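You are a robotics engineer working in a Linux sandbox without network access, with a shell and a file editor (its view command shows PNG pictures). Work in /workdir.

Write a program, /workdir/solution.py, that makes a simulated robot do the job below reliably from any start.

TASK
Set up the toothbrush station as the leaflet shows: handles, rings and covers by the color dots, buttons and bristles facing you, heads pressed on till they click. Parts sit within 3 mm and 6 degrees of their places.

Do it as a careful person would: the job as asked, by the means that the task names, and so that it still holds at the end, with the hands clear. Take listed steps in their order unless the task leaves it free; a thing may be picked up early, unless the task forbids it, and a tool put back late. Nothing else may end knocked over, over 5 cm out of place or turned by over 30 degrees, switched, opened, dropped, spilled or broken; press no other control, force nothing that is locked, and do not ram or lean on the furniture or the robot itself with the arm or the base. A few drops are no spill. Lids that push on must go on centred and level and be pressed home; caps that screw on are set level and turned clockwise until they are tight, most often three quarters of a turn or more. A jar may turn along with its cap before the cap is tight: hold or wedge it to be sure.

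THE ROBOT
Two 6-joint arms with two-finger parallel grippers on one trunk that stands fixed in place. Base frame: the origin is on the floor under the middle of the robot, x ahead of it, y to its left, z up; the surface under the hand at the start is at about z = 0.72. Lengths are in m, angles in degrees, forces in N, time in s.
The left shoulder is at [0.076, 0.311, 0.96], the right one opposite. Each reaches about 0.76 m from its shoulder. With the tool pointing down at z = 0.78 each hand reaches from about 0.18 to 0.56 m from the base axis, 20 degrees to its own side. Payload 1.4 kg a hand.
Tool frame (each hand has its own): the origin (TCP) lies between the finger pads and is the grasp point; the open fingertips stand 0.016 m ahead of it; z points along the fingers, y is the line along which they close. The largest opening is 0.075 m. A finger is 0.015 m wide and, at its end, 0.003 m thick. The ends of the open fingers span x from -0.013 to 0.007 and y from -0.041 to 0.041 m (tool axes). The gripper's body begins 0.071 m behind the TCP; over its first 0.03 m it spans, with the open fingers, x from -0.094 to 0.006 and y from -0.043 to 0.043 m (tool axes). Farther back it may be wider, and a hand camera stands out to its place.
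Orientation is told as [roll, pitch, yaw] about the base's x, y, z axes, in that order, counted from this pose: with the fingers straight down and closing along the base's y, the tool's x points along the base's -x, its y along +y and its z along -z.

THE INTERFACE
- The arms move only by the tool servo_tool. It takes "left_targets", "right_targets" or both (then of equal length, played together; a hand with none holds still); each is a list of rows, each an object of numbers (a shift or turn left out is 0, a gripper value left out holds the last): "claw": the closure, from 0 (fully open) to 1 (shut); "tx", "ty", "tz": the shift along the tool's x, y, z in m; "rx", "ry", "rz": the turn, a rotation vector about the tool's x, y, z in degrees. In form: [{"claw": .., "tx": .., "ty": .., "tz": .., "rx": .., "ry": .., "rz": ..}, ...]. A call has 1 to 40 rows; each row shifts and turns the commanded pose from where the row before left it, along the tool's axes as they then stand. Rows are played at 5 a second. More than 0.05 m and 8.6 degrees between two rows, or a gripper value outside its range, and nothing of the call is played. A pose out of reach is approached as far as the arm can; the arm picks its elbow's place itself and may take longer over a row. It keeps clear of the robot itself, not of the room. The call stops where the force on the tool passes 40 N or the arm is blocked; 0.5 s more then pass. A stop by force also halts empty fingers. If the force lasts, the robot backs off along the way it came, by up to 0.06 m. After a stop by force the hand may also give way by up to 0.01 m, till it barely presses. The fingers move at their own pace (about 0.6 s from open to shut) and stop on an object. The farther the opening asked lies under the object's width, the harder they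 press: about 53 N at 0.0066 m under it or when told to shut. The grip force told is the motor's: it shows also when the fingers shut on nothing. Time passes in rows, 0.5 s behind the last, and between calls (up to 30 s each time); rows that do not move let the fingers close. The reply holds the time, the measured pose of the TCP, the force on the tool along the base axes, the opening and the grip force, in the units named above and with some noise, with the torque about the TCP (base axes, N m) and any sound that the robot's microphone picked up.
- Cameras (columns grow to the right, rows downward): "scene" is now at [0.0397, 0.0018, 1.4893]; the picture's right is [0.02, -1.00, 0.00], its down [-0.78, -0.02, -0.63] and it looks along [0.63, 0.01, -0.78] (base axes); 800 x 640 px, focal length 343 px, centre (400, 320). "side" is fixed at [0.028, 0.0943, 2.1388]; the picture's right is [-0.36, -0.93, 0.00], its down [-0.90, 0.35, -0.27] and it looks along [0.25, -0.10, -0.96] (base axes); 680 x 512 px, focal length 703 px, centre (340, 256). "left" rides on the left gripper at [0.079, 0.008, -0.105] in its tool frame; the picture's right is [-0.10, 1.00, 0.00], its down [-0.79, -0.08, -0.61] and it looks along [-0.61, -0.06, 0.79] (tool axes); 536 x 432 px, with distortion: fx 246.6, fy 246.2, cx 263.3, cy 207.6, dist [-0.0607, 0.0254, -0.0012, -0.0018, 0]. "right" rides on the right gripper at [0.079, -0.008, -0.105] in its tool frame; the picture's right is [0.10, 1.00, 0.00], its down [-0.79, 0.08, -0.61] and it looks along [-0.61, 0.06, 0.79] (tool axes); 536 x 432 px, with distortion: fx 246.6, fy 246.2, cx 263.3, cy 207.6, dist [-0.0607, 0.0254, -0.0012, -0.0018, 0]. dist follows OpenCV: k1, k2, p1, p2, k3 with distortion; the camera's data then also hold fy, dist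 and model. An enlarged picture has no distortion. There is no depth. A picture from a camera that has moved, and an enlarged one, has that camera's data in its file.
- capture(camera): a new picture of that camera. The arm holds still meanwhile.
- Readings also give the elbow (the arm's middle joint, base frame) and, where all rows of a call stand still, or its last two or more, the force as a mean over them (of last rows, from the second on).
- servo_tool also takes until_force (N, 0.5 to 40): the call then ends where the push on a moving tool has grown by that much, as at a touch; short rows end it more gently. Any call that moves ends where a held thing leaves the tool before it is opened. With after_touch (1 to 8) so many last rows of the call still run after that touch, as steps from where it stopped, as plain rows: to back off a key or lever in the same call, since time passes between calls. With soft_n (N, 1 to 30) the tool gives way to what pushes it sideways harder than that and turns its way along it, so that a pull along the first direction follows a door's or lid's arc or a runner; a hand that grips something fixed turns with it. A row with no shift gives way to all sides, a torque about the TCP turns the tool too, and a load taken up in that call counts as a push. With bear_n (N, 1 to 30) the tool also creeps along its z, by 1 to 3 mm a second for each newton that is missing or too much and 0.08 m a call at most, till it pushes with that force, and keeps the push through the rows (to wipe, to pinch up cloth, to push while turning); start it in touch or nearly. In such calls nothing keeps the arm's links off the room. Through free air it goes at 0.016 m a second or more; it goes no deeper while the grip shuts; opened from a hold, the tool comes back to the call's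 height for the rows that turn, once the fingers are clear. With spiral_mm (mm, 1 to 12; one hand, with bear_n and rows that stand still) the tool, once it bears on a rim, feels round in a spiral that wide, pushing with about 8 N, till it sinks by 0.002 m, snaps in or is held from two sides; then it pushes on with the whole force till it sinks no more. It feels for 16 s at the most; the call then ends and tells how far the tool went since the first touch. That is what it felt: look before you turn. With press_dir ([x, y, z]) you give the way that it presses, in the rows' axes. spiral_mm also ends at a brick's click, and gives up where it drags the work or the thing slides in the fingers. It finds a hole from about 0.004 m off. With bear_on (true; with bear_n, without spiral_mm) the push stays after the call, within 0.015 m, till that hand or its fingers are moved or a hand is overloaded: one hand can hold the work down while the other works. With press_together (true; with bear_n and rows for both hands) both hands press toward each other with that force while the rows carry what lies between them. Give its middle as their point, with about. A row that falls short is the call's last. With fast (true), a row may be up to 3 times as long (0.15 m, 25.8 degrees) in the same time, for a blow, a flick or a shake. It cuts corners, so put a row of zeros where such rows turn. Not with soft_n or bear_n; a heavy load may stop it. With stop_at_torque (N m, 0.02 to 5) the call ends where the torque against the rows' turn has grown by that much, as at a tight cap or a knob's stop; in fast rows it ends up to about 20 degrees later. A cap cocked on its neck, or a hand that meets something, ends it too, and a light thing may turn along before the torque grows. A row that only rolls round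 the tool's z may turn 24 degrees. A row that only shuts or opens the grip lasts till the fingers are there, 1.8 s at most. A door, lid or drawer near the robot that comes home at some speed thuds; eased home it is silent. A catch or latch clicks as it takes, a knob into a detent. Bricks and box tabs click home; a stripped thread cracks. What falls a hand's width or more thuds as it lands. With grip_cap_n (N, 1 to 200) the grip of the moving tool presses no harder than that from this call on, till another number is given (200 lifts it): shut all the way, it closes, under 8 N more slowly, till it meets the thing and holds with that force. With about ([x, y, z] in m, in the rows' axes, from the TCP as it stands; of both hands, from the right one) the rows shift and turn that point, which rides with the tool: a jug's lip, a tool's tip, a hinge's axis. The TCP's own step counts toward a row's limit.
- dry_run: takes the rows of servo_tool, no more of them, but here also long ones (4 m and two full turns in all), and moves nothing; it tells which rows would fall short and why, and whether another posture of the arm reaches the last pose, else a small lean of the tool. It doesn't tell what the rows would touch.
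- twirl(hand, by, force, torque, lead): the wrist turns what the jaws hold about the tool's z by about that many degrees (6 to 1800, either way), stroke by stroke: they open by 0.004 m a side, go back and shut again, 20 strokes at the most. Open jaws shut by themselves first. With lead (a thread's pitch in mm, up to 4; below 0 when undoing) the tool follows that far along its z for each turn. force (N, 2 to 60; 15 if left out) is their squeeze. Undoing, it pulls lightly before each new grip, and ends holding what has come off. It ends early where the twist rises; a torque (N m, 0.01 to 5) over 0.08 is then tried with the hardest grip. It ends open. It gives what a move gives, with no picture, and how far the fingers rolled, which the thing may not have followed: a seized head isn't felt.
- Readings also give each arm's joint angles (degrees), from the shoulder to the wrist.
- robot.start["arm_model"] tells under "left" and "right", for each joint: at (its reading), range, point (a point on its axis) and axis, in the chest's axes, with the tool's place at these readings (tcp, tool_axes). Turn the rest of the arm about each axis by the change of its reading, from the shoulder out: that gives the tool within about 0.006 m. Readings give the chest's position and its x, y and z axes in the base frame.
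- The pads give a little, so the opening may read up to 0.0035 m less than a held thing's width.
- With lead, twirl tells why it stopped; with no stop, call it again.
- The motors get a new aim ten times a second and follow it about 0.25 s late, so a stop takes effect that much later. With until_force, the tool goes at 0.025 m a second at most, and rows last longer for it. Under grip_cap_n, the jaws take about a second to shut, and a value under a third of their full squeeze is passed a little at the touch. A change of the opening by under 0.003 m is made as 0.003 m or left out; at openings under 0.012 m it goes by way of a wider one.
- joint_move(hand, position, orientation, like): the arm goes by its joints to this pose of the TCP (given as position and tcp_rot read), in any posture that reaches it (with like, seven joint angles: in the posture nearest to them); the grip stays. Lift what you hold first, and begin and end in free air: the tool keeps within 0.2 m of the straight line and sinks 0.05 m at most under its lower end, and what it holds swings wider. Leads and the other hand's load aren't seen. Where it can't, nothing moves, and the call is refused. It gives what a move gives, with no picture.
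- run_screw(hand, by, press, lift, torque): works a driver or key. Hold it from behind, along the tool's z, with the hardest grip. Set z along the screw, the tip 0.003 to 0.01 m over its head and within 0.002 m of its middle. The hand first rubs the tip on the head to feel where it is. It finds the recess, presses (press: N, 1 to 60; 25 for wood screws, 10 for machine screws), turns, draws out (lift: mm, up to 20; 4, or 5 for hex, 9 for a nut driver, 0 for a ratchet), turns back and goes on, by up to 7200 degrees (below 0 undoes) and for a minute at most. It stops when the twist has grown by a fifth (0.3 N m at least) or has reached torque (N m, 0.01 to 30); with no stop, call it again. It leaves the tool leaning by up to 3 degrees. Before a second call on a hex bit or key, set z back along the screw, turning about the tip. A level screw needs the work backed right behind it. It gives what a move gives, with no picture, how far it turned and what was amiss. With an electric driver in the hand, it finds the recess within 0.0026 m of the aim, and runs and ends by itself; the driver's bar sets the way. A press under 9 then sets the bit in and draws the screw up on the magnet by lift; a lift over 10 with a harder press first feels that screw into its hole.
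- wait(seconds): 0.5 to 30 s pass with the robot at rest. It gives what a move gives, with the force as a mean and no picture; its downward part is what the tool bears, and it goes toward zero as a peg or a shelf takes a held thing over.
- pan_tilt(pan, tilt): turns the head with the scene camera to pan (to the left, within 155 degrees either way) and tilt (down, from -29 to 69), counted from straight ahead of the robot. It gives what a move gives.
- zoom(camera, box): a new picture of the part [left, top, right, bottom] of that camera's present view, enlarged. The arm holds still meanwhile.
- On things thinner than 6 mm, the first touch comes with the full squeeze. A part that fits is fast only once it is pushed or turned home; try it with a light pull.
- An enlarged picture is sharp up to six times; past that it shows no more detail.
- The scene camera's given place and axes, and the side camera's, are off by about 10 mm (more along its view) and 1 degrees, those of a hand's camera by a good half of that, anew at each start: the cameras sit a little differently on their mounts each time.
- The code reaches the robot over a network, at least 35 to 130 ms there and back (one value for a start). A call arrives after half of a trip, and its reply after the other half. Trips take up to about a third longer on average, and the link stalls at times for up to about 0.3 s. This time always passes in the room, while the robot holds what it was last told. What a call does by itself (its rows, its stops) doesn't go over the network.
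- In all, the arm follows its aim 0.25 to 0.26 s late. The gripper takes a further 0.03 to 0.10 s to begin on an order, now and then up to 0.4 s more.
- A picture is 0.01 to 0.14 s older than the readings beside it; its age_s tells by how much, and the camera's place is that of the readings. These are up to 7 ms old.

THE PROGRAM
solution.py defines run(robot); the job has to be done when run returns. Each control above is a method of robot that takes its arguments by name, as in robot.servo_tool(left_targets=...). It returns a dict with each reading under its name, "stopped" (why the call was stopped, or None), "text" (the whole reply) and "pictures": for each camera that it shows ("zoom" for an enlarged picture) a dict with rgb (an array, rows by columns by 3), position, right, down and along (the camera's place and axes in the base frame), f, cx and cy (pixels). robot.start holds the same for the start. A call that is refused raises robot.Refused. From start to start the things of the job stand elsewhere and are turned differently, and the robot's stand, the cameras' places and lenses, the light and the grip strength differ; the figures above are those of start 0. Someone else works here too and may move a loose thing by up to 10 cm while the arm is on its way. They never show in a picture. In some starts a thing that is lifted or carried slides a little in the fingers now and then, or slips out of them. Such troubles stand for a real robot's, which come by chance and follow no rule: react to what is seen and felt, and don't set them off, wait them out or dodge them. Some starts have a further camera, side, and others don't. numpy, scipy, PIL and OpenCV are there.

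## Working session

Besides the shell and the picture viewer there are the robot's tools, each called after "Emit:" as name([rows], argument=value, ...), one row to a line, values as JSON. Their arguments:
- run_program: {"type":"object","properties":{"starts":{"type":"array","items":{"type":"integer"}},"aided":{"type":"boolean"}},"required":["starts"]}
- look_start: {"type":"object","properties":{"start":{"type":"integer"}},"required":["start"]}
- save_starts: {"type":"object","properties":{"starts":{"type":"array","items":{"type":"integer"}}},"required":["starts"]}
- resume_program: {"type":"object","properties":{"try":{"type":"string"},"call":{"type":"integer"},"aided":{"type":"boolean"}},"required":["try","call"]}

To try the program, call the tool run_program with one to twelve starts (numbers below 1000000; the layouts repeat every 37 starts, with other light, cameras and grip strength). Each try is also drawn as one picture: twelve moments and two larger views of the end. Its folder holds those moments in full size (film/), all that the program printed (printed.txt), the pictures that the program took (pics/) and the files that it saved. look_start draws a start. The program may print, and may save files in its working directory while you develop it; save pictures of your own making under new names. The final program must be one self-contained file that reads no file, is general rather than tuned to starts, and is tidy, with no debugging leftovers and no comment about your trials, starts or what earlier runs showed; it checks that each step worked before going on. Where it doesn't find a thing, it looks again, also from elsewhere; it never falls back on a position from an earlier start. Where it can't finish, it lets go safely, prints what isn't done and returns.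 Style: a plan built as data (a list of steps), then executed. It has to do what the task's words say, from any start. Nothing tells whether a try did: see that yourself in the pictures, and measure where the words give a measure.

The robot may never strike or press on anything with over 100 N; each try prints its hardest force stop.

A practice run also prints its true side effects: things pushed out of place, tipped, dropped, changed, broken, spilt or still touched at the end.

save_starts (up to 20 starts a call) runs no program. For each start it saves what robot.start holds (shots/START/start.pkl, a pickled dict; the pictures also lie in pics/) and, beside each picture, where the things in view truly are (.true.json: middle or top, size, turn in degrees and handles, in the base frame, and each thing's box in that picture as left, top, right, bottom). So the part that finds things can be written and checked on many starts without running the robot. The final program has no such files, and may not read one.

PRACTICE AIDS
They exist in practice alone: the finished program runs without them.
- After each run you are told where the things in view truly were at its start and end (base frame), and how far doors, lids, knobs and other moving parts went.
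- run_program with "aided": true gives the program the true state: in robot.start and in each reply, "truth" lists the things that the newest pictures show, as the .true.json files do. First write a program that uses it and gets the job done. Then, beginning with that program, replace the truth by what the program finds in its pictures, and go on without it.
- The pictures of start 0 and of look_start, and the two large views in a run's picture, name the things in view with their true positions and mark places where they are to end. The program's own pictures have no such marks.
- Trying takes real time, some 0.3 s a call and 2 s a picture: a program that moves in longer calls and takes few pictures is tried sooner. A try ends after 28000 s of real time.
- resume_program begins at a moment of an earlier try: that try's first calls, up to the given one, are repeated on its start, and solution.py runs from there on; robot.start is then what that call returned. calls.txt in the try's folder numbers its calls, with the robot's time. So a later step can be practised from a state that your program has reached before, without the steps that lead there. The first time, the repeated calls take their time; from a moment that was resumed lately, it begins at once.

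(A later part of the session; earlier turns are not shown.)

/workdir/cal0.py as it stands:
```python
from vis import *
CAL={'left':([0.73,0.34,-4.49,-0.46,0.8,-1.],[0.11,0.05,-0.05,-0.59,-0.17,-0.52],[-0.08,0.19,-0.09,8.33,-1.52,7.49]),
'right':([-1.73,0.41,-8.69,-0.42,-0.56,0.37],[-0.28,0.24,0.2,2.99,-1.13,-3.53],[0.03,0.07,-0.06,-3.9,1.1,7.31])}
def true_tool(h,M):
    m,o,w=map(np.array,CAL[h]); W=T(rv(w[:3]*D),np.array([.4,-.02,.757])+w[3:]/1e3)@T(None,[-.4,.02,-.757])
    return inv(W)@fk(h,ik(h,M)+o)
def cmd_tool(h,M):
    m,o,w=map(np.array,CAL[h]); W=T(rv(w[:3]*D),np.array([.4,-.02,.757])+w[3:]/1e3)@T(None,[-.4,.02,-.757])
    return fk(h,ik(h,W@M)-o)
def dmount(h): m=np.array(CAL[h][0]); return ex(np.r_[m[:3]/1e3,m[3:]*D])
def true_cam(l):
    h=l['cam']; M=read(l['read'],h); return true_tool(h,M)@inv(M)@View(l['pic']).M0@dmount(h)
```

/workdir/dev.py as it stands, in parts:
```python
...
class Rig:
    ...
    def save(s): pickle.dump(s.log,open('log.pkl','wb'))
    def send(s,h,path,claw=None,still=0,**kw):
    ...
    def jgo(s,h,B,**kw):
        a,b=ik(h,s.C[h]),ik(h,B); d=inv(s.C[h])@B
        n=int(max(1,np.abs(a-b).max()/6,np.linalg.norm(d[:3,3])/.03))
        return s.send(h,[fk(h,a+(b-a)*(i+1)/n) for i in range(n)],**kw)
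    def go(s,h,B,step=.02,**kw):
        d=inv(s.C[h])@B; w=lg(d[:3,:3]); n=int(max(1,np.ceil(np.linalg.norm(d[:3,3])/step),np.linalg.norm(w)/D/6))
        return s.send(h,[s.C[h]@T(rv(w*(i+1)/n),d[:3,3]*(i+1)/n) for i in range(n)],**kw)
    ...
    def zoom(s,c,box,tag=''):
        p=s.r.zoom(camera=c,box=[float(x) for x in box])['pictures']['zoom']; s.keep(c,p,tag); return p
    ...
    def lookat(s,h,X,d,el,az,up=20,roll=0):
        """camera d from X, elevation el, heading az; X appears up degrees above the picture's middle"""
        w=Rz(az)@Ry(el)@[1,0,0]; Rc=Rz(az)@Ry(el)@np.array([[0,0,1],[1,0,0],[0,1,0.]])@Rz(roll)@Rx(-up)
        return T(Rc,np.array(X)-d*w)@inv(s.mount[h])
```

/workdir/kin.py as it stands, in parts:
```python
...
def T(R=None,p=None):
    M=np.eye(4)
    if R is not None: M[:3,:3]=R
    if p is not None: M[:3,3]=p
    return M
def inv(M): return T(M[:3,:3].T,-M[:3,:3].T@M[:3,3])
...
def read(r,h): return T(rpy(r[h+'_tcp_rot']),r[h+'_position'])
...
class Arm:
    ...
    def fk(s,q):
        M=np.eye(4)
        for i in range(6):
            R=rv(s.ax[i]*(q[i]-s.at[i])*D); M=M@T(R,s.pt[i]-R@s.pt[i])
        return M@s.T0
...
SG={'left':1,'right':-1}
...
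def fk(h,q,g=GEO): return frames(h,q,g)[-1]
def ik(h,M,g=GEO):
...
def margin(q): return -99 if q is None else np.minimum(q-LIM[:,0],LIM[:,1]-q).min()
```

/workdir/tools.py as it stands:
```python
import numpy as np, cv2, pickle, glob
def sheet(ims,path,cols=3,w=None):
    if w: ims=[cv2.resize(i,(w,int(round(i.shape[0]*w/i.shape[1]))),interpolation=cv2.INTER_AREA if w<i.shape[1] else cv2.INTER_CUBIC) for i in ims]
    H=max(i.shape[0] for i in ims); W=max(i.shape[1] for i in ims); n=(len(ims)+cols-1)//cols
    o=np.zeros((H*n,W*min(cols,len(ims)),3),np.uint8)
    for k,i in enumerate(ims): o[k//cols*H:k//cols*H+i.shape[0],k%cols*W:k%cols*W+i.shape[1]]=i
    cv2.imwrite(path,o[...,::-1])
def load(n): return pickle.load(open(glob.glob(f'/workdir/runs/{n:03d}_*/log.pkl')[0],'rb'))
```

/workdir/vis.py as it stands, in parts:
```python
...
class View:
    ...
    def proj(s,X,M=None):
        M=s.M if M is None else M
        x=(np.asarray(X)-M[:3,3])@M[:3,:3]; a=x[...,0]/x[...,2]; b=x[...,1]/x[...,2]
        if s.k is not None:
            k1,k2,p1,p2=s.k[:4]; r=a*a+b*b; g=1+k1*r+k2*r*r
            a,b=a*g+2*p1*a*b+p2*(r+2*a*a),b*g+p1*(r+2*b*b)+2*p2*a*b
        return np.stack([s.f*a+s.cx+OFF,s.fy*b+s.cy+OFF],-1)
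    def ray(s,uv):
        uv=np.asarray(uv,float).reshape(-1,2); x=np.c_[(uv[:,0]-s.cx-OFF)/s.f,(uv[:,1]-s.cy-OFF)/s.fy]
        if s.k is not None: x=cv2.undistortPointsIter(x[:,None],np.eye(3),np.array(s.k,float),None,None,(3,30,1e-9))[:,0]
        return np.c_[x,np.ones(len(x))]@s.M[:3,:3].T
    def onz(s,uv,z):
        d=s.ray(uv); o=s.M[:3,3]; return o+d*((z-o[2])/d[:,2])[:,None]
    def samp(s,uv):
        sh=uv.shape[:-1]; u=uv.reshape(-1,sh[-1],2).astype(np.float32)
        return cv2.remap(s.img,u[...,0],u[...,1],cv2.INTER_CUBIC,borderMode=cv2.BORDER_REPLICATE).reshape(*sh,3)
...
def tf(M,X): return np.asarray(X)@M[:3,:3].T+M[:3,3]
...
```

View /workdir/tmp/a.png

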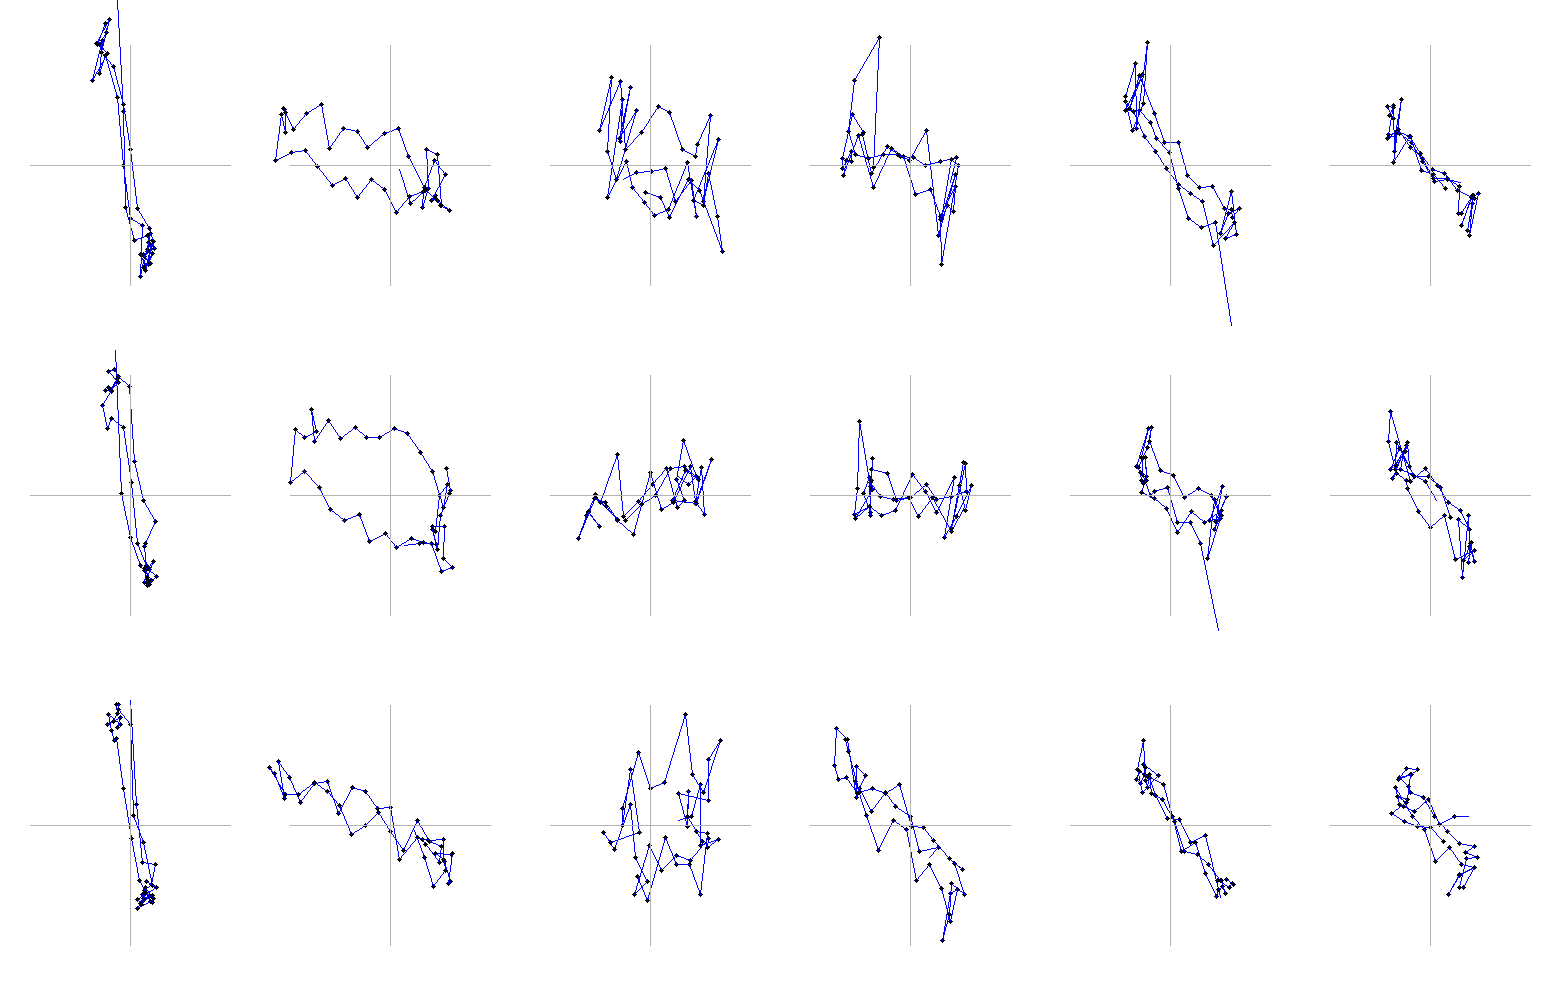

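```bash
cd /workdir
cat > tmp/a.py <<'EOF'
import sys; sys.path.insert(0,'/workdir')
from cal0 import *; from tools import *
np.set_printoptions(suppress=True,linewidth=200,precision=1)
L=load(5); C=pickle.load(open('tmp/cams4.pkl','rb'))
def tri(obs):
    A=np.zeros((3,3)); b=np.zeros(3); R=[]
    for i,u,flip in obs:
        l=L[i]; v=View(l['pic'],true_cam(l) if l['cam'] in SG else C[4 if l['cam']=='scene' else 5][0])
        if flip: u=(v.W-1-u[0],v.H-1-u[1])
        d=v.ray(u)[0]; d/=np.linalg.norm(d); P=np.eye(3)-np.outer(d,d); A+=P; b+=P@v.M[:3,3]; R.append((P,v.M[:3,3]))
    x=np.linalg.solve(A,b); return x*1e3,[round(np.linalg.norm(P@(x-o))*1e3,1) for P,o in R]
print('peg top',tri([(13,(311,63),1),(21,(818-536,577-434),1),(15,(773-536,31),1)]))
print('head top',tri([(19,(314,471-434),1),(26,(320,928-868),1)]))
print('head foot',tri([(19,(321,748-434),1),(26,(340,1030-868),1),(13,(267,247),1)]))
EOF
python3 tmp/a.py
```

```text
peg top (array([ 574.7, -200.5,  736.4]), [np.float64(0.4), np.float64(0.3), np.float64(0.1)])
head top (array([ 509.6, -211.9,  797.1]), [np.float64(8.4), np.float64(8.4)])
head foot (array([ 510.1, -204.9,  721.4]), [np.float64(6.8), np.float64(11.9), np.float64(6.0)])
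```

```bash
cd /workdir; python3 - <<'EOF'
s=open('cal0.py').read()
s=s.replace("@T(None,[-.4,.02,-.757])","@T(None,[-.4045,.0195,-.766])")
s+='''
O0=np.array([.4045,-.0195,.766]); SHIFT=T(None,O0-[.4,-.02,.757])
import pickle
_C=pickle.load(open('/workdir/tmp/cams4.pkl','rb')); FIXED={'scene':SHIFT@_C[4][0],'side':SHIFT@_C[5][0]}
def view(l): return View(l['pic'],true_cam(l) if l['cam'] in SG else FIXED[l['cam']].copy())
from dev import Rig,ori
class Rig0(Rig):
    def tool(s,h): return true_tool(h,read(s.last,h))
    def cam(s,c): return s.tool(c)@s.mount[c]@dmount(c) if c in SG else FIXED[c]
    def zoom_at(s,c,X,size,tag=''):
        p=s.r.start['pictures'][c]; x=tf(inv(s.cam(c)),X); u,v=View(p,s.cam(c)).proj(X)
        H,W=p['rgb'].shape[:2]; hw=min(W/2,p['f']*size/2/x[2]); hh=hw*H/W
        u=np.clip(u,hw,W-hw); v=np.clip(v,hh,H-hh)
        return s.zoom(c,[u-hw,v-hh,u+hw,v+hh],tag)
    def look(s,h,X,d,el,az,up=20,roll=0): return s.lookat(h,X,d,el,az,up,roll)@s.mount[h]@inv(s.mount[h]@dmount(h))
    def tgo(s,h,M,**kw): return s.go(h,cmd_tool(h,M),**kw)
    def tjgo(s,h,M,**kw): return s.jgo(h,cmd_tool(h,M),**kw)
    def settle(s,h,M,n=5,tol=.0012):
        qt=ik(h,cmd_tool(h,M))
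        for k in range(n):
            e=qt-ik(h,read(s.last,h))
            if np.linalg.norm((s.tool(h)-M)[:3,3])<tol: break
            qc=ik(h,s.C[h]); q=ik(h,read(s.last,h)); band=np.array([.35,1.2,1.,.9,.8,.7])
            c=np.where(abs(e)>.12,np.where(np.sign(e)*(qc-q)>band*.6,qc+e*.9,qt+np.sign(e)*band*.9),qc)
            s.send(h,[fk(h,c)])
        print('settled',k,((s.tool(h)-M)[:3,3]*1e3).round(1))
'''
open('cal0.py','w').write(s)
EOF
cat > tmp/a.py <<'EOF'
import sys; sys.path.insert(0,'/workdir')
from cal0 import *; from tools import *
import json
np.set_printoptions(suppress=True,linewidth=200,precision=1)
def V(n):
    p=json.load(open(f'runs/001_start0/pics/{n}_zoom.json')); p['rgb']=cv2.imread(f'runs/001_start0/pics/{n}_zoom.png')[...,::-1]; return View(p,FIXED['scene'])
print(V('008').onz([(218,244),(318,247)],.732)*1e3, V('007').onz([(471,225),(569,227)],.732)*1e3)
print('rings',V('008').onz([(205,124),(300,126)],.746)*1e3, V('007').onz([(490,107),(584,109)],.746)*1e3)
print('mat',V('008').onz([(585,111),(750,637)],.732)*1e3, V('007').onz([(211,78),(38,598)],.732)*1e3)
print('leaflet foot',V('001').onz([(66,548),(700,561)],.72)*1e3)
L=load(4); v=view(L[0]); print('platform',v.onz([(148,500),(660,512)],.9)*1e3); v=view(L[3]); print(v.onz([(608,337),(640,407)],.9)*1e3)
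EOF
python3 tmp/a.py
```

```text
[[ 510.6 -201.6  732. ]
 [ 510.3 -254.4  732. ]] [[510.7 214.5 732. ]
 [510.9 161.9 732. ]]
rings [[ 578.5 -200.4  746. ]
 [ 578.6 -252.5  746. ]] [[578.3 212.8 746. ]
 [578.4 160.7 746. ]]
mat [[ 603.5 -419.4  732. ]
 [ 310.5 -416.8  732. ]] [[604.  379.2 732. ]
 [306.1 379.9 732. ]]
leaflet foot [[ 638.6  191.8  720. ]
 [ 639.6 -231.2  720. ]]
platform [[ 150.3  407.8  900. ]
 [ 155.5 -402.4  900. ]]
[[  51.4 -418.4  900. ]
 [ -77.4 -416.2  900. ]]
```

```bash
cd /workdir; cat > solution.py <<'EOF'
import sys; sys.path.insert(0,'/workdir')
from cal0 import *
def run(robot):
    g=Rig0(robot)
    P={t['name'].split()[0]+'_'+t['name'].split()[-1]:np.array(t['centre']) for t in robot.start['truth']}
    P['h1']=np.array([.511,-.201,.772]);P['h2']=np.array([.511,-.253,.772]); P['st']=np.array([.34,-.145,.75])
    home=dict(g.C)
    def hop(h,M,z=.93):
        U=g.C[h].copy(); U[2,3]=max(U[2,3],z); V=M.copy(); V[2,3]=max(z,V[2,3])
        if margin(ik(h,U))>0: g.go(h,U)
        if margin(ik(h,V))>2: g.tjgo(h,V)
        g.tjgo(h,M,still=2)
    def look(h,X,d,el,az,names,up=26):
        M=g.look(h,X,d,el,az,up); print(M[:3,3].round(3),margin(ik(h,M))); hop(h,M); g.cap(h,'wide')
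        for n,s in names: g.zoom_at(h,P[n],s,n)
    h='right'
    look(h,[.54,-.22,.76],.23,25,0,[('h1',.12),('green_ring',.06),('yellow_cover',.07),('teal_cup',.1)])
    look(h,[.511,-.23,.77],.2,28,85,[('h2',.12),('green_ring',.06),('teal_cup',.1),('purple_case',.1)])
    look(h,[.54,-.22,.76],.2,68,0,[('h1',.1),('pink_ring',.06),('teal_cup',.1),('yellow_cover',.07)])
    look(h,[.45,-.3,.745],.22,35,70,[('yellow_handle',.2),('blue_handle',.2)])
    P['tip']=np.array([.46,-.36,.745]); g.zoom_at(h,P['tip'],.06,'tip'); g.zoom_at(h,[.33,-.36,.745],.06,'foot')
    look(h,[.45,-.33,.745],.2,80,0,[('yellow_handle',.22),('tip',.06)])
    look(h,[.55,-.07,.76],.22,28,20,[('teal_cup',.1),('purple_case',.1)],30)
    look(h,[.53,-.02,.76],.22,40,75,[('purple_case',.1)],30)
    look(h,[.383,-.213,.77],.22,28,30,[('red_timer',.12),('st',.1)])
    hop(h,T(ori(0,20,0),[.42,-.25,.93]))
    SHOW=np.array([.36,-.03,.97])
    def show(name,X,opening,cap,below,pitch=20,head=0):
        M=T(ori(head,pitch,0),X); g.claw(h,1-opening/.075)
        U=M.copy(); U[2,3]+=.06; hop(h,U); U[2,3]-=.035; g.tgo(h,U); g.settle(h,U); g.zoom_at(h,X,.1,name+'_pre'); g.tgo(h,M,step=.006); g.settle(h,M)
        g.zoom_at(h,X,.1,name+'_at'); r=g.claw(h,1,grip_cap_n=cap); print(name,r['right_grip_width'],r['right_finger_force']); back=g.C[h].copy()
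        g.go(h,T(None,[0,0,.1])@back,step=.01); g.zoom_at(h,g.tool(h)[:3,3],.1,name+'_held'); up=g.C[h].copy()
        hop(h,T(ori(75,pitch+70,0),SHOW)); c=tf(g.tool(h)@inv(M),np.array(X)-[0,0,below])
        for el,az in ((-5,-105),(25,-80)):
            hop('left',g.look('left',c,.22,el,az,20),.9); g.zoom_at('left',c,.05,name+'_under'); g.zoom_at('left',c,.14,name+'_under')
        hop('left',T(ori(-60,30,0),[.3,.25,.97]))
        g.jgo(h,up); g.go(h,T(None,[0,0,.02])@back); g.go(h,back,step=.005); g.settle(h,M); g.claw(h,1-opening/.075); g.go(h,T(None,[0,0,.1])@back,step=.01)
    show('ring',P['pink_ring']+[0,0,.009],.036,15,.012,35)
    show('cover',P['yellow_cover']+[0,0,.011],.042,15,.026)
    show('head',[.511,-.201,.762],.032,30,.03)
    for claw in (0,1):
        g.claw(h,claw,grip_cap_n=200)
        for roll in (0,90,-90):
            hop(h,T(ori(60,50,roll),SHOW+[0,0,-.04])); c=tf(g.tool(h),[-.03,0,-.03])
            for el,az in ((5,-95),(20,-50)):
                hop('left',g.look('left',c,.27,el,az,20),.9); g.zoom_at('left',c,.2,'fing%d'%claw)
            g.zoom_at('scene',c,.2,'fing%d'%claw)
    g.save()
EOF
```

```text
(no output)
```

Emit:
run_program(starts=[0], aided=true)

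```text
start 0: the program crashed; ended at 73 s after 74 calls; force stops 0; side effects: tb ring pink is still touched; picture: runs/007_start0/film.png
truly, at the start (base frame, m): blue toothbrush handle middle [0.4, -0.294, 0.745], turned -90.0 degrees; blue name ring middle [0.579, 0.16, 0.743], turned -90.0 degrees; blue bristle cover middle [0.572, -0.335, 0.747], turned 139.0 degrees; green toothbrush handle middle [0.401, 0.321, 0.745], turned -90.0 degrees; green name ring middle [0.579, -0.252, 0.743], turned -90.0 degrees; green bristle cover middle [0.532, 0.291, 0.747], turned 0.0 degrees; pink toothbrush handle middle [0.401, 0.256, 0.745], turned -90.0 degrees; pink name ring middle [0.579, -0.2, 0.743], turned -90.0 degrees; pink bristle cover middle [0.572, 0.325, 0.747], turned -90.0 degrees; yellow toothbrush handle middle [0.4, -0.36, 0.745], turned -90.0 degrees; yellow name ring middle [0.579, 0.212, 0.743], turned -90.0 degrees; yellow bristle cover middle [0.517, -0.315, 0.747], turned -90.0 degrees; small toothpaste tube middle [0.346, 0.191, 0.781], turned -169.0 degrees; purple floss case middle [0.531, -0.022, 0.757], turned -96.0 degrees; red sand timer middle [0.383, -0.213, 0.767], turned -122.0 degrees; teal rinse cup middle [0.578, -0.133, 0.756], turned -176.0 degrees
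truly, at the end (base frame, m): blue toothbrush handle middle [0.4, -0.294, 0.745], turned -90.0 degrees; blue name ring middle [0.579, 0.16, 0.743], turned -90.0 degrees; blue bristle cover middle [0.572, -0.335, 0.747], turned 139.0 degrees; green toothbrush handle middle [0.4, 0.321, 0.745], turned -90.0 degrees; green name ring middle [0.579, -0.252, 0.743], turned -90.0 degrees; green bristle cover middle [0.532, 0.291, 0.747], turned 0.0 degrees; pink toothbrush handle middle [0.401, 0.256, 0.745], turned -90.0 degrees; pink name ring middle [0.475, -0.03, 0.92], turned -31.0 degrees; pink bristle cover middle [0.572, 0.325, 0.747], turned -90.0 degrees; yellow toothbrush handle middle [0.4, -0.36, 0.745], turned -90.0 degrees; yellow name ring middle [0.579, 0.212, 0.743], turned -90.0 degrees; yellow bristle cover middle [0.517, -0.315, 0.747], turned -90.0 degrees; small toothpaste tube middle [0.346, 0.191, 0.781], turned -169.0 degrees; purple floss case middle [0.531, -0.022, 0.757], turned -96.0 degrees; red sand timer middle [0.383, -0.213, 0.767], turned -122.0 degrees; teal rinse cup middle [0.578, -0.133, 0.756], turned -176.0 degrees
[ 0.471 -0.218  0.856] 38.81128532404878
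[ 0.506 -0.267  0.856] 23.950926557937336
[ 0.567 -0.218  0.85 ] 13.514780409911495
[ 0.434 -0.34   0.846] 34.85440228803182
[ 0.495 -0.328  0.827] 18.855558482583845
[ 0.498 -0.087  0.865] 55.12683528686736
[ 0.52  -0.05   0.874] 53.80425821412477
[ 0.335 -0.239  0.865] 15.567114713209605
settled 3 [ 0.2 -0.5  0.3]
settled 2 [-0.7 -0.7 -0.7]
ring 0.0186 14.0
SHORT row 21 (row 21: joint 4 at its end (1 is at the shoulder); short by 0.021 m and 4.0 degrees)
sync 0.8000000000000114 [ 0.4 -0.5 -0.3]
Traceback (most recent call last):
  File "solution.py", line 38, in run
    show('ring',P['pink_ring']+[0,0,.009],.036,15,.012,35)
    ~~~~^^^^^^^^^^^^^^^^^^^^^^^^^^^^^^^^^^^^^^^^^^^^^^^^^^
  File "solution.py", line 35, in show
    hop('left',g.look('left',c,.22,el,az,20),.9); g.zoom_at('left',c,.05,name+'_under'); g.zoom_at('left',c,.14,name+'_under')
    ~~~^^^^^^^^^^^^^^^^^^^^^^^^^^^^^^^^^^^^^^^^^
  File "solution.py", line 12, in hop
    g.tjgo(h,M,still=2)
    ~~~~~~^^^^^^^^^^^^^
  File "/workdir/cal0.py", line 29, in tjgo
    def tjgo(s,h,M,**kw): return s.jgo(h,cmd_tool(h,M),**kw)
                                         ~~~~~~~~^^^^^
  File "/workdir/cal0.py", line 9, in cmd_tool
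    return fk(h,ik(h,W@M)-o)
                ~~~~~~~~~^~
TypeError: unsupported operand type(s) for -: 'NoneType' and 'float'
```

```bash
cd /workdir; python3 - <<'EOF'
s=open('solution.py').read()
s=s.replace("    SHOW=np.array([.36,-.03,.97])\n","""    SHOW=np.array([.36,-.1,.97]); rng=np.random.default_rng(0)
    def blob(M): return tf(M,[[0,0,0],[-.04,0,-.05],[-.04,0,-.1],[-.044,0,-.16],[.088,0,-.12],[.03,0,-.12],[-.044,0,-.22]])
    def see(c,w,d):
        best=(-9,)
        for k in range(3000):
            el,az=rng.uniform(-40,80),rng.uniform(-170,20); sc=(Rz(az)@Ry(el))[:,0]@w
            if sc<best[0]: continue
            M=g.look('left',c,d,el,az,rng.uniform(5,30),rng.uniform(-120,120)); q=ik('left',M)
            if margin(q)<10 or q[1]<-30 or blob(M)[:,2].min()<.88 or blob(M)[:,0].min()<.2: continue
            if np.linalg.norm(blob(M)[:,None]-blob(g.tool('right')),axis=2).min()<.11: continue
            best=(sc,M)
        print('see',np.degrees(np.arccos(best[0])).round()); g.tjgo('left',T(ori(-40,30,0),[.33,.25,1.])); g.tjgo('left',best[1],still=2)
""")
s=s.replace("hop(h,T(ori(75,pitch+70,0),SHOW))","hop(h,T(ori(60,pitch+75,0),SHOW))")
s=s.replace("""        for el,az in ((-5,-105),(25,-80)):
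            hop('left',g.look('left',c,.22,el,az,20),.9); g.zoom_at""","""        for w in ([0,0,1],[-.4,0,.9]):
            see(c,(g.tool(h)@inv(M))[:3,:3]@w,.24); g.zoom_at""")
s=s.replace("""        for roll in (0,90,-90):
            hop(h,T(ori(60,50,roll),SHOW+[0,0,-.04])); c=tf(g.tool(h),[-.03,0,-.03])
            for el,az in ((5,-95),(20,-50)):
                hop('left',g.look('left',c,.27,el,az,20),.9); g.zoom_at('left',c,.2,'fing%d'%claw)
""","""        for hd,roll,ws in ((0,0,([0,-1,0],[0,-.7,-.7])),(0,90,([-1,0,0],[1,0,0])[:1]),(0,-90,([1,0,0],)),(60,0,([0,0,-1],))):
            g.tjgo('left',T(ori(-40,30,0),[.33,.25,1.])); hop(h,T(ori(hd,60,roll),SHOW+[.08,-.02,-.04])); c=tf(g.tool(h),[-.03,0,-.03])
            for w in ws:
                see(c,g.tool(h)[:3,:3]@w,.29); g.zoom_at('left',c,.2,'fing%d'%claw)
""")
s=s.replace("def run(robot):\n    g=Rig0(robot)","def run(robot):\n    g=Rig0(robot)\n    try: work(robot,g)\n    finally: g.save()\ndef work(robot,g):")
open('solution.py','w').write(s)
EOF
python3 -c "
from cal0 import *
for hd,p,r,X in ((60,110,0,[.36,-.1,.97]),(60,95,0,[.36,-.1,.97]),(0,60,90,[.44,-.12,.93]),(0,60,-90,[.44,-.12,.93]),(0,60,0,[.44,-.12,.93]),(60,60,0,[.44,-.12,.93])): print(ik('right',T(ori(hd,p,r),X)))"
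```

```text
[  13.61474628   36.93968891  162.21897658 -136.97665538   47.13039632
   19.7466909 ]
[ 13.95861885   6.47428826 164.32054117 -87.9784626   44.18425957
   5.16452939]
[ 29.91936416   0.90920548 145.1545251  -22.39511179 115.59180482
 106.05251957]
[ 43.46612934  11.36604504 131.63357986 -14.49779436 126.56690725
 -64.64275162]
[ 34.86851124   3.81694106 130.84587811  -9.52931875 119.67650511
  19.20815617]
[ 13.16060343   6.69660856 126.28983464  -2.82130973  50.82339432
 -28.06565227]
```

```bash
cd /workdir; sed -i 's/hop(h,T(ori(60,pitch+75,0),SHOW))/hop(h,T(ori(45,85,70),[.42,-.06,.98]))/' solution.py; python3 -c "
from cal0 import *
M=T(ori(45,85,70),[.42,-.06,.98]); print(ik('right',M), M[:3,:3]@[np.sin(.4),0,np.cos(.4)])"
```

```text
[ 19.13545186  10.02343142 147.44985166 -61.91997158  64.24110661
  67.58046729] [ 0.38184781  0.89935599 -0.21295785]
```

Emit:
run_program(starts=[0], aided=true)

```text
start 0: the program ran to its end; ended at 343 s after 242 calls; force stops 0; side effects: none; picture: runs/008_start0/film.png
truly, at the start (base frame, m): blue toothbrush handle middle [0.4, -0.294, 0.745], turned -90.0 degrees; blue name ring middle [0.579, 0.16, 0.743], turned -90.0 degrees; blue bristle cover middle [0.572, -0.335, 0.747], turned 139.0 degrees; green toothbrush handle middle [0.401, 0.321, 0.745], turned -90.0 degrees; green name ring middle [0.579, -0.252, 0.743], turned -90.0 degrees; green bristle cover middle [0.532, 0.291, 0.747], turned 0.0 degrees; pink toothbrush handle middle [0.401, 0.256, 0.745], turned -90.0 degrees; pink name ring middle [0.579, -0.2, 0.743], turned -90.0 degrees; pink bristle cover middle [0.572, 0.325, 0.747], turned -90.0 degrees; yellow toothbrush handle middle [0.4, -0.36,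 0.745], turned -90.0 degrees; yellow name ring middle [0.579, 0.212, 0.743], turned -90.0 degrees; yellow bristle cover middle [0.517, -0.315, 0.747], turned -90.0 degrees; small toothpaste tube middle [0.346, 0.191, 0.781], turned -169.0 degrees; purple floss case middle [0.531, -0.022, 0.757], turned -96.0 degrees; red sand timer middle [0.383, -0.213, 0.767], turned -122.0 degrees; teal rinse cup middle [0.578, -0.133, 0.756], turned -176.0 degrees
truly, at the end (base frame, m): blue toothbrush handle middle [0.4, -0.294, 0.745], turned -90.0 degrees; blue name ring middle [0.579, 0.16, 0.743], turned -90.0 degrees; blue bristle cover middle [0.572, -0.335, 0.747], turned 139.0 degrees; green toothbrush handle middle [0.401, 0.321, 0.745], turned -90.0 degrees; green name ring middle [0.579, -0.252, 0.743], turned -90.0 degrees; green bristle cover middle [0.532, 0.291, 0.747], turned 0.0 degrees; pink toothbrush handle middle [0.401, 0.256, 0.745], turned -90.0 degrees; pink name ring middle [0.573, -0.198, 0.742], turned -66.0 degrees; pink bristle cover middle [0.572, 0.325, 0.747], turned -90.0 degrees; yellow toothbrush handle middle [0.401, -0.361, 0.745], turned -90.0 degrees; yellow name ring middle [0.579, 0.212, 0.743], turned -90.0 degrees; yellow bristle cover middle [0.518, -0.312, 0.747], turned -90.0 degrees; small toothpaste tube middle [0.346, 0.191, 0.781], turned -169.0 degrees; purple floss case middle [0.531, -0.022, 0.757], turned -96.0 degrees; red sand timer middle [0.383, -0.213, 0.767], turned -122.0 degrees; teal rinse cup middle [0.578, -0.133, 0.756], turned -176.0 degrees
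[ 0.471 -0.218  0.856] 38.81128532404878
[ 0.506 -0.267  0.856] 23.950926557937336
[ 0.567 -0.218  0.85 ] 13.514780409911495
[ 0.434 -0.34   0.846] 34.85440228803182
[ 0.495 -0.328  0.827] 18.855558482583845
[ 0.498 -0.087  0.865] 55.12683528686736
[ 0.52  -0.05   0.874] 53.80425821412477
[ 0.335 -0.239  0.865] 15.567114713209605
settled 2 [0.3 0.4 0. ]
settled 1 [ 0.4 -0.9  0.5]
ring 0.0186 13.6
see 1.0
see 12.0
settled 4 [2.1 2.9 1.5]
settled 2 [ 0.3  0.3 -0.2]
settled 3 [-0.3  0.6 -0.3]
cover 0.0246 14.7
see 9.0
see 31.0
settled 4 [ 0.9  0.5 -0. ]
settled 3 [ 0.1  0.3 -0.5]
settled 1 [-1.  -0.4  0.1]
head 0.0096 26.6
see 9.0
see 31.0
settled 4 [0.2 4.7 1. ]
see 2.0
see 23.0
see 9.0
see 2.0
see 23.0
see 2.0
see 17.0
see 7.0
see 2.0
see 25.0
```

```bash
cd /workdir; python3 -c "
from tools import *
L=load(8); print(' '.join('%d:%s'%(i,l['tag']) for i,l in enumerate(L)))
I=[i for i,l in enumerate(L) if l['tag'].endswith(('_held','_under'))]
sheet([L[i]['pic']['rgb'][::-1,::-1] for i in I if I.index(i)%5!=2],'tmp/a.png',4,400)"
```

```text
0:start 1:start 2:start 3:start 4:wide 5:h1 6:green_ring 7:yellow_cover 8:teal_cup 9:wide 10:h2 11:green_ring 12:teal_cup 13:purple_case 14:wide 15:h1 16:pink_ring 17:teal_cup 18:yellow_cover 19:wide 20:yellow_handle 21:blue_handle 22:tip 23:foot 24:wide 25:yellow_handle 26:tip 27:wide 28:teal_cup 29:purple_case 30:wide 31:purple_case 32:wide 33:red_timer 34:st 35:ring_pre 36:ring_at 37:ring_held 38:ring_under 39:ring_under 40:ring_under 41:ring_under 42:cover_pre 43:cover_at 44:cover_held 45:cover_under 46:cover_under 47:cover_under 48:cover_under 49:head_pre 50:head_at 51:head_held 52:head_under 53:head_under 54:head_under 55:head_under 56:fing0 57:fing0 58:fing0 59:fing0 60:fing0 61:fing0 62:fing0 63:fing0 64:fing0 65:fing1 66:fing1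 67:fing1 68:fing1 69:fing1 70:fing1 71:fing1 72:fing1 73:fing1
```

View /workdir/tmp/a.png

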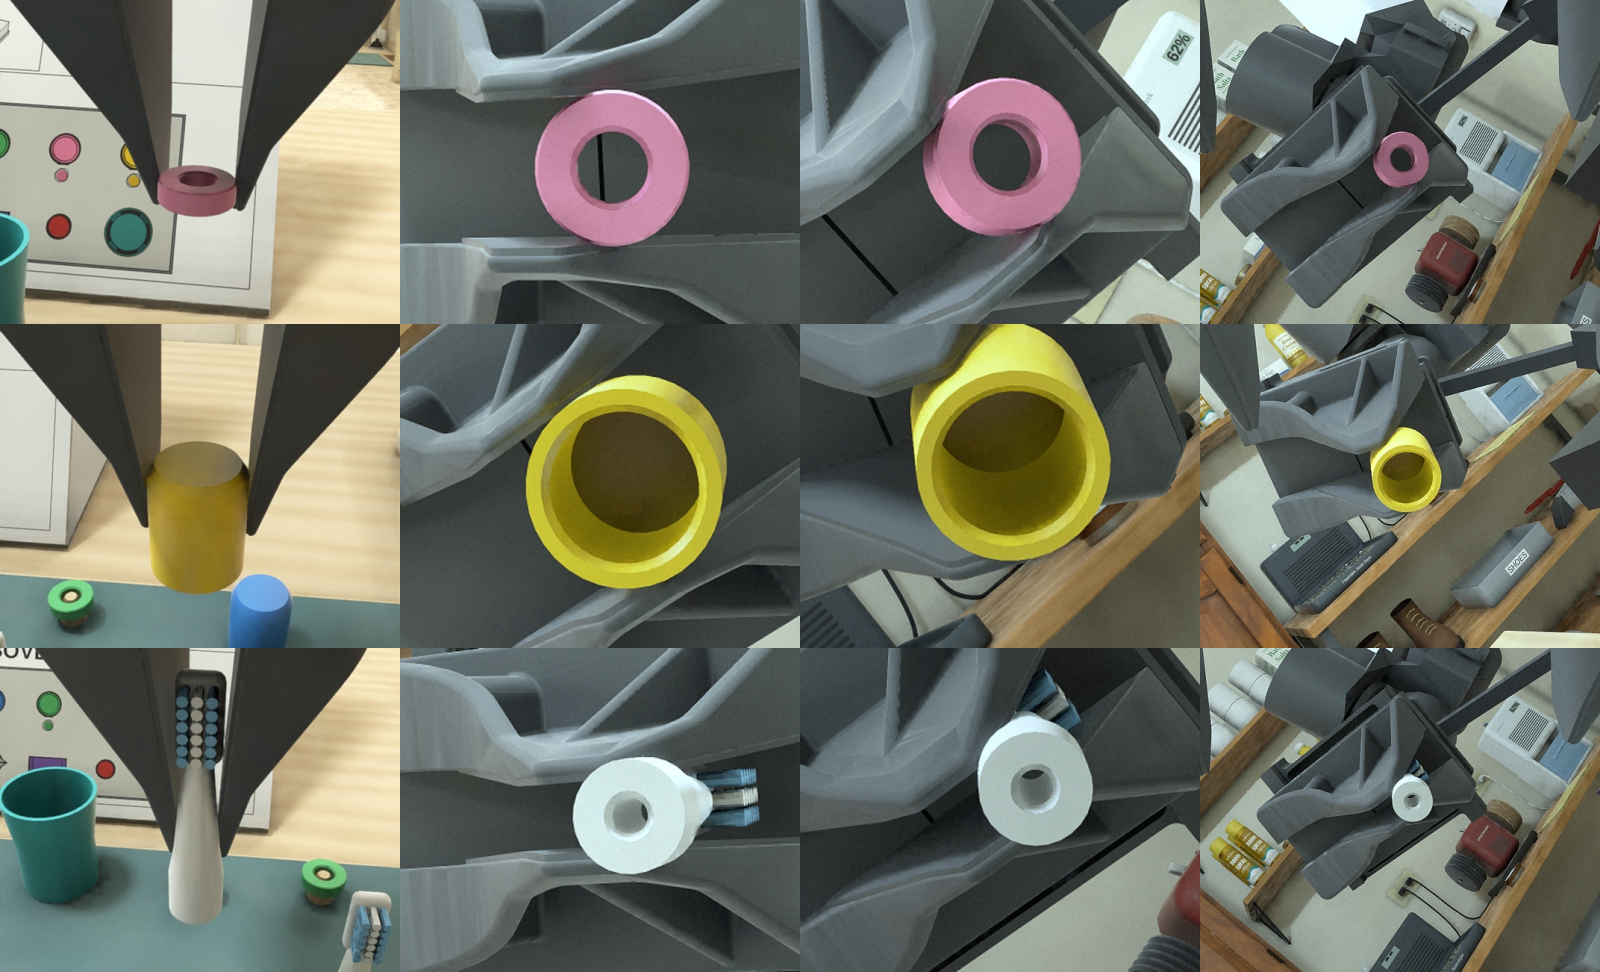

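```bash
cd /workdir
cat > tmp/rect.py <<'EOF'
import sys; sys.path.insert(0,'/workdir')
from cal0 import *; from tools import *
L=load(8); L5=load(5)
def rectify(l,o,a,z0,z1,w,k):
    v=view(l); a=np.array(a,float); o=np.array(o); b=np.cross(a,v.M[:3,3]-o); b/=np.linalg.norm(b)
    s=np.arange(-w,w,1/k); t=np.arange(z1,z0,-1/k); X=o+(s[None,:,None]*b+t[:,None,None]*a)/1e3
    im=np.clip(v.samp(v.proj(X)),0,255).astype(np.uint8).copy()
    for z in range(int(z0//5*5),int(z1),5):
        y=int((z1-z)*k); im[max(y,0):y+1,::3]=(255,255,255) if z%10==0 else (0,0,0)
        if z%10==0: cv2.putText(im,str(z),(0,y),0,.4,(255,255,0))
    for x in range(-int(w//5*5),int(w),5): im[::3,int((x+w)*k)]=(255,255,255) if x%10==0 else (0,0,0)
    c=v.M[:3,3]-o-a*(z0+z1)/2e3; print(l['tag'],'elev %.0f'%np.degrees(np.arcsin(c@a/np.linalg.norm(c))))
    return im
ims=[rectify(L[25],[.3265,-.3605,.745],[1,0,0],-5,152,18,6),rectify(L[20],[.3265,-.3605,.745],[1,0,0],-5,152,18,6),
rectify(L[5],[.511,-.201,.732],[0,0,1],-6,88,14,10),rectify(L[10],[.511,-.253,.732],[0,0,1],-6,88,14,10),
rectify(L[33],[.383,-.213,.732],[0,0,1],-8,80,14,10),rectify(L[28],[.578,-.133,.732],[0,0,1],-10,62,24,8)]
H=max(i.shape[0] for i in ims); cv2.imwrite('tmp/a.png',np.hstack([np.pad(i,((0,H-i.shape[0]),(0,4),(0,0))) for i in ims])[...,::-1])
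ims=[rectify(L[7],[.517,-.315,.732],[0,0,1],-8,40,17,8),rectify(L[29],[.531,-.022,.732],[0,0,1],-10,62,27,7),rectify(L[31],[.531,-.022,.732],[0,0,1],-15,68,20,7),
rectify(L5[51],[.346,.191,.732],[0,0,1],-10,106,25,5),rectify(L[22],[.3265,-.3605,.745],[1,0,0],115,152,14,12)]
H=max(i.shape[0] for i in ims); cv2.imwrite('tmp/b.png',np.hstack([np.pad(i,((0,H-i.shape[0]),(0,4),(0,0))) for i in ims])[...,::-1])
EOF
python3 tmp/rect.py
```

```text
yellow_handle elev 4
yellow_handle elev -3
h1 elev 26
h2 elev 33
red_timer elev 29
teal_cup elev 27
yellow_cover elev 29
purple_case elev 29
purple_case elev 43
small_tube elev 35
tip elev -22
```

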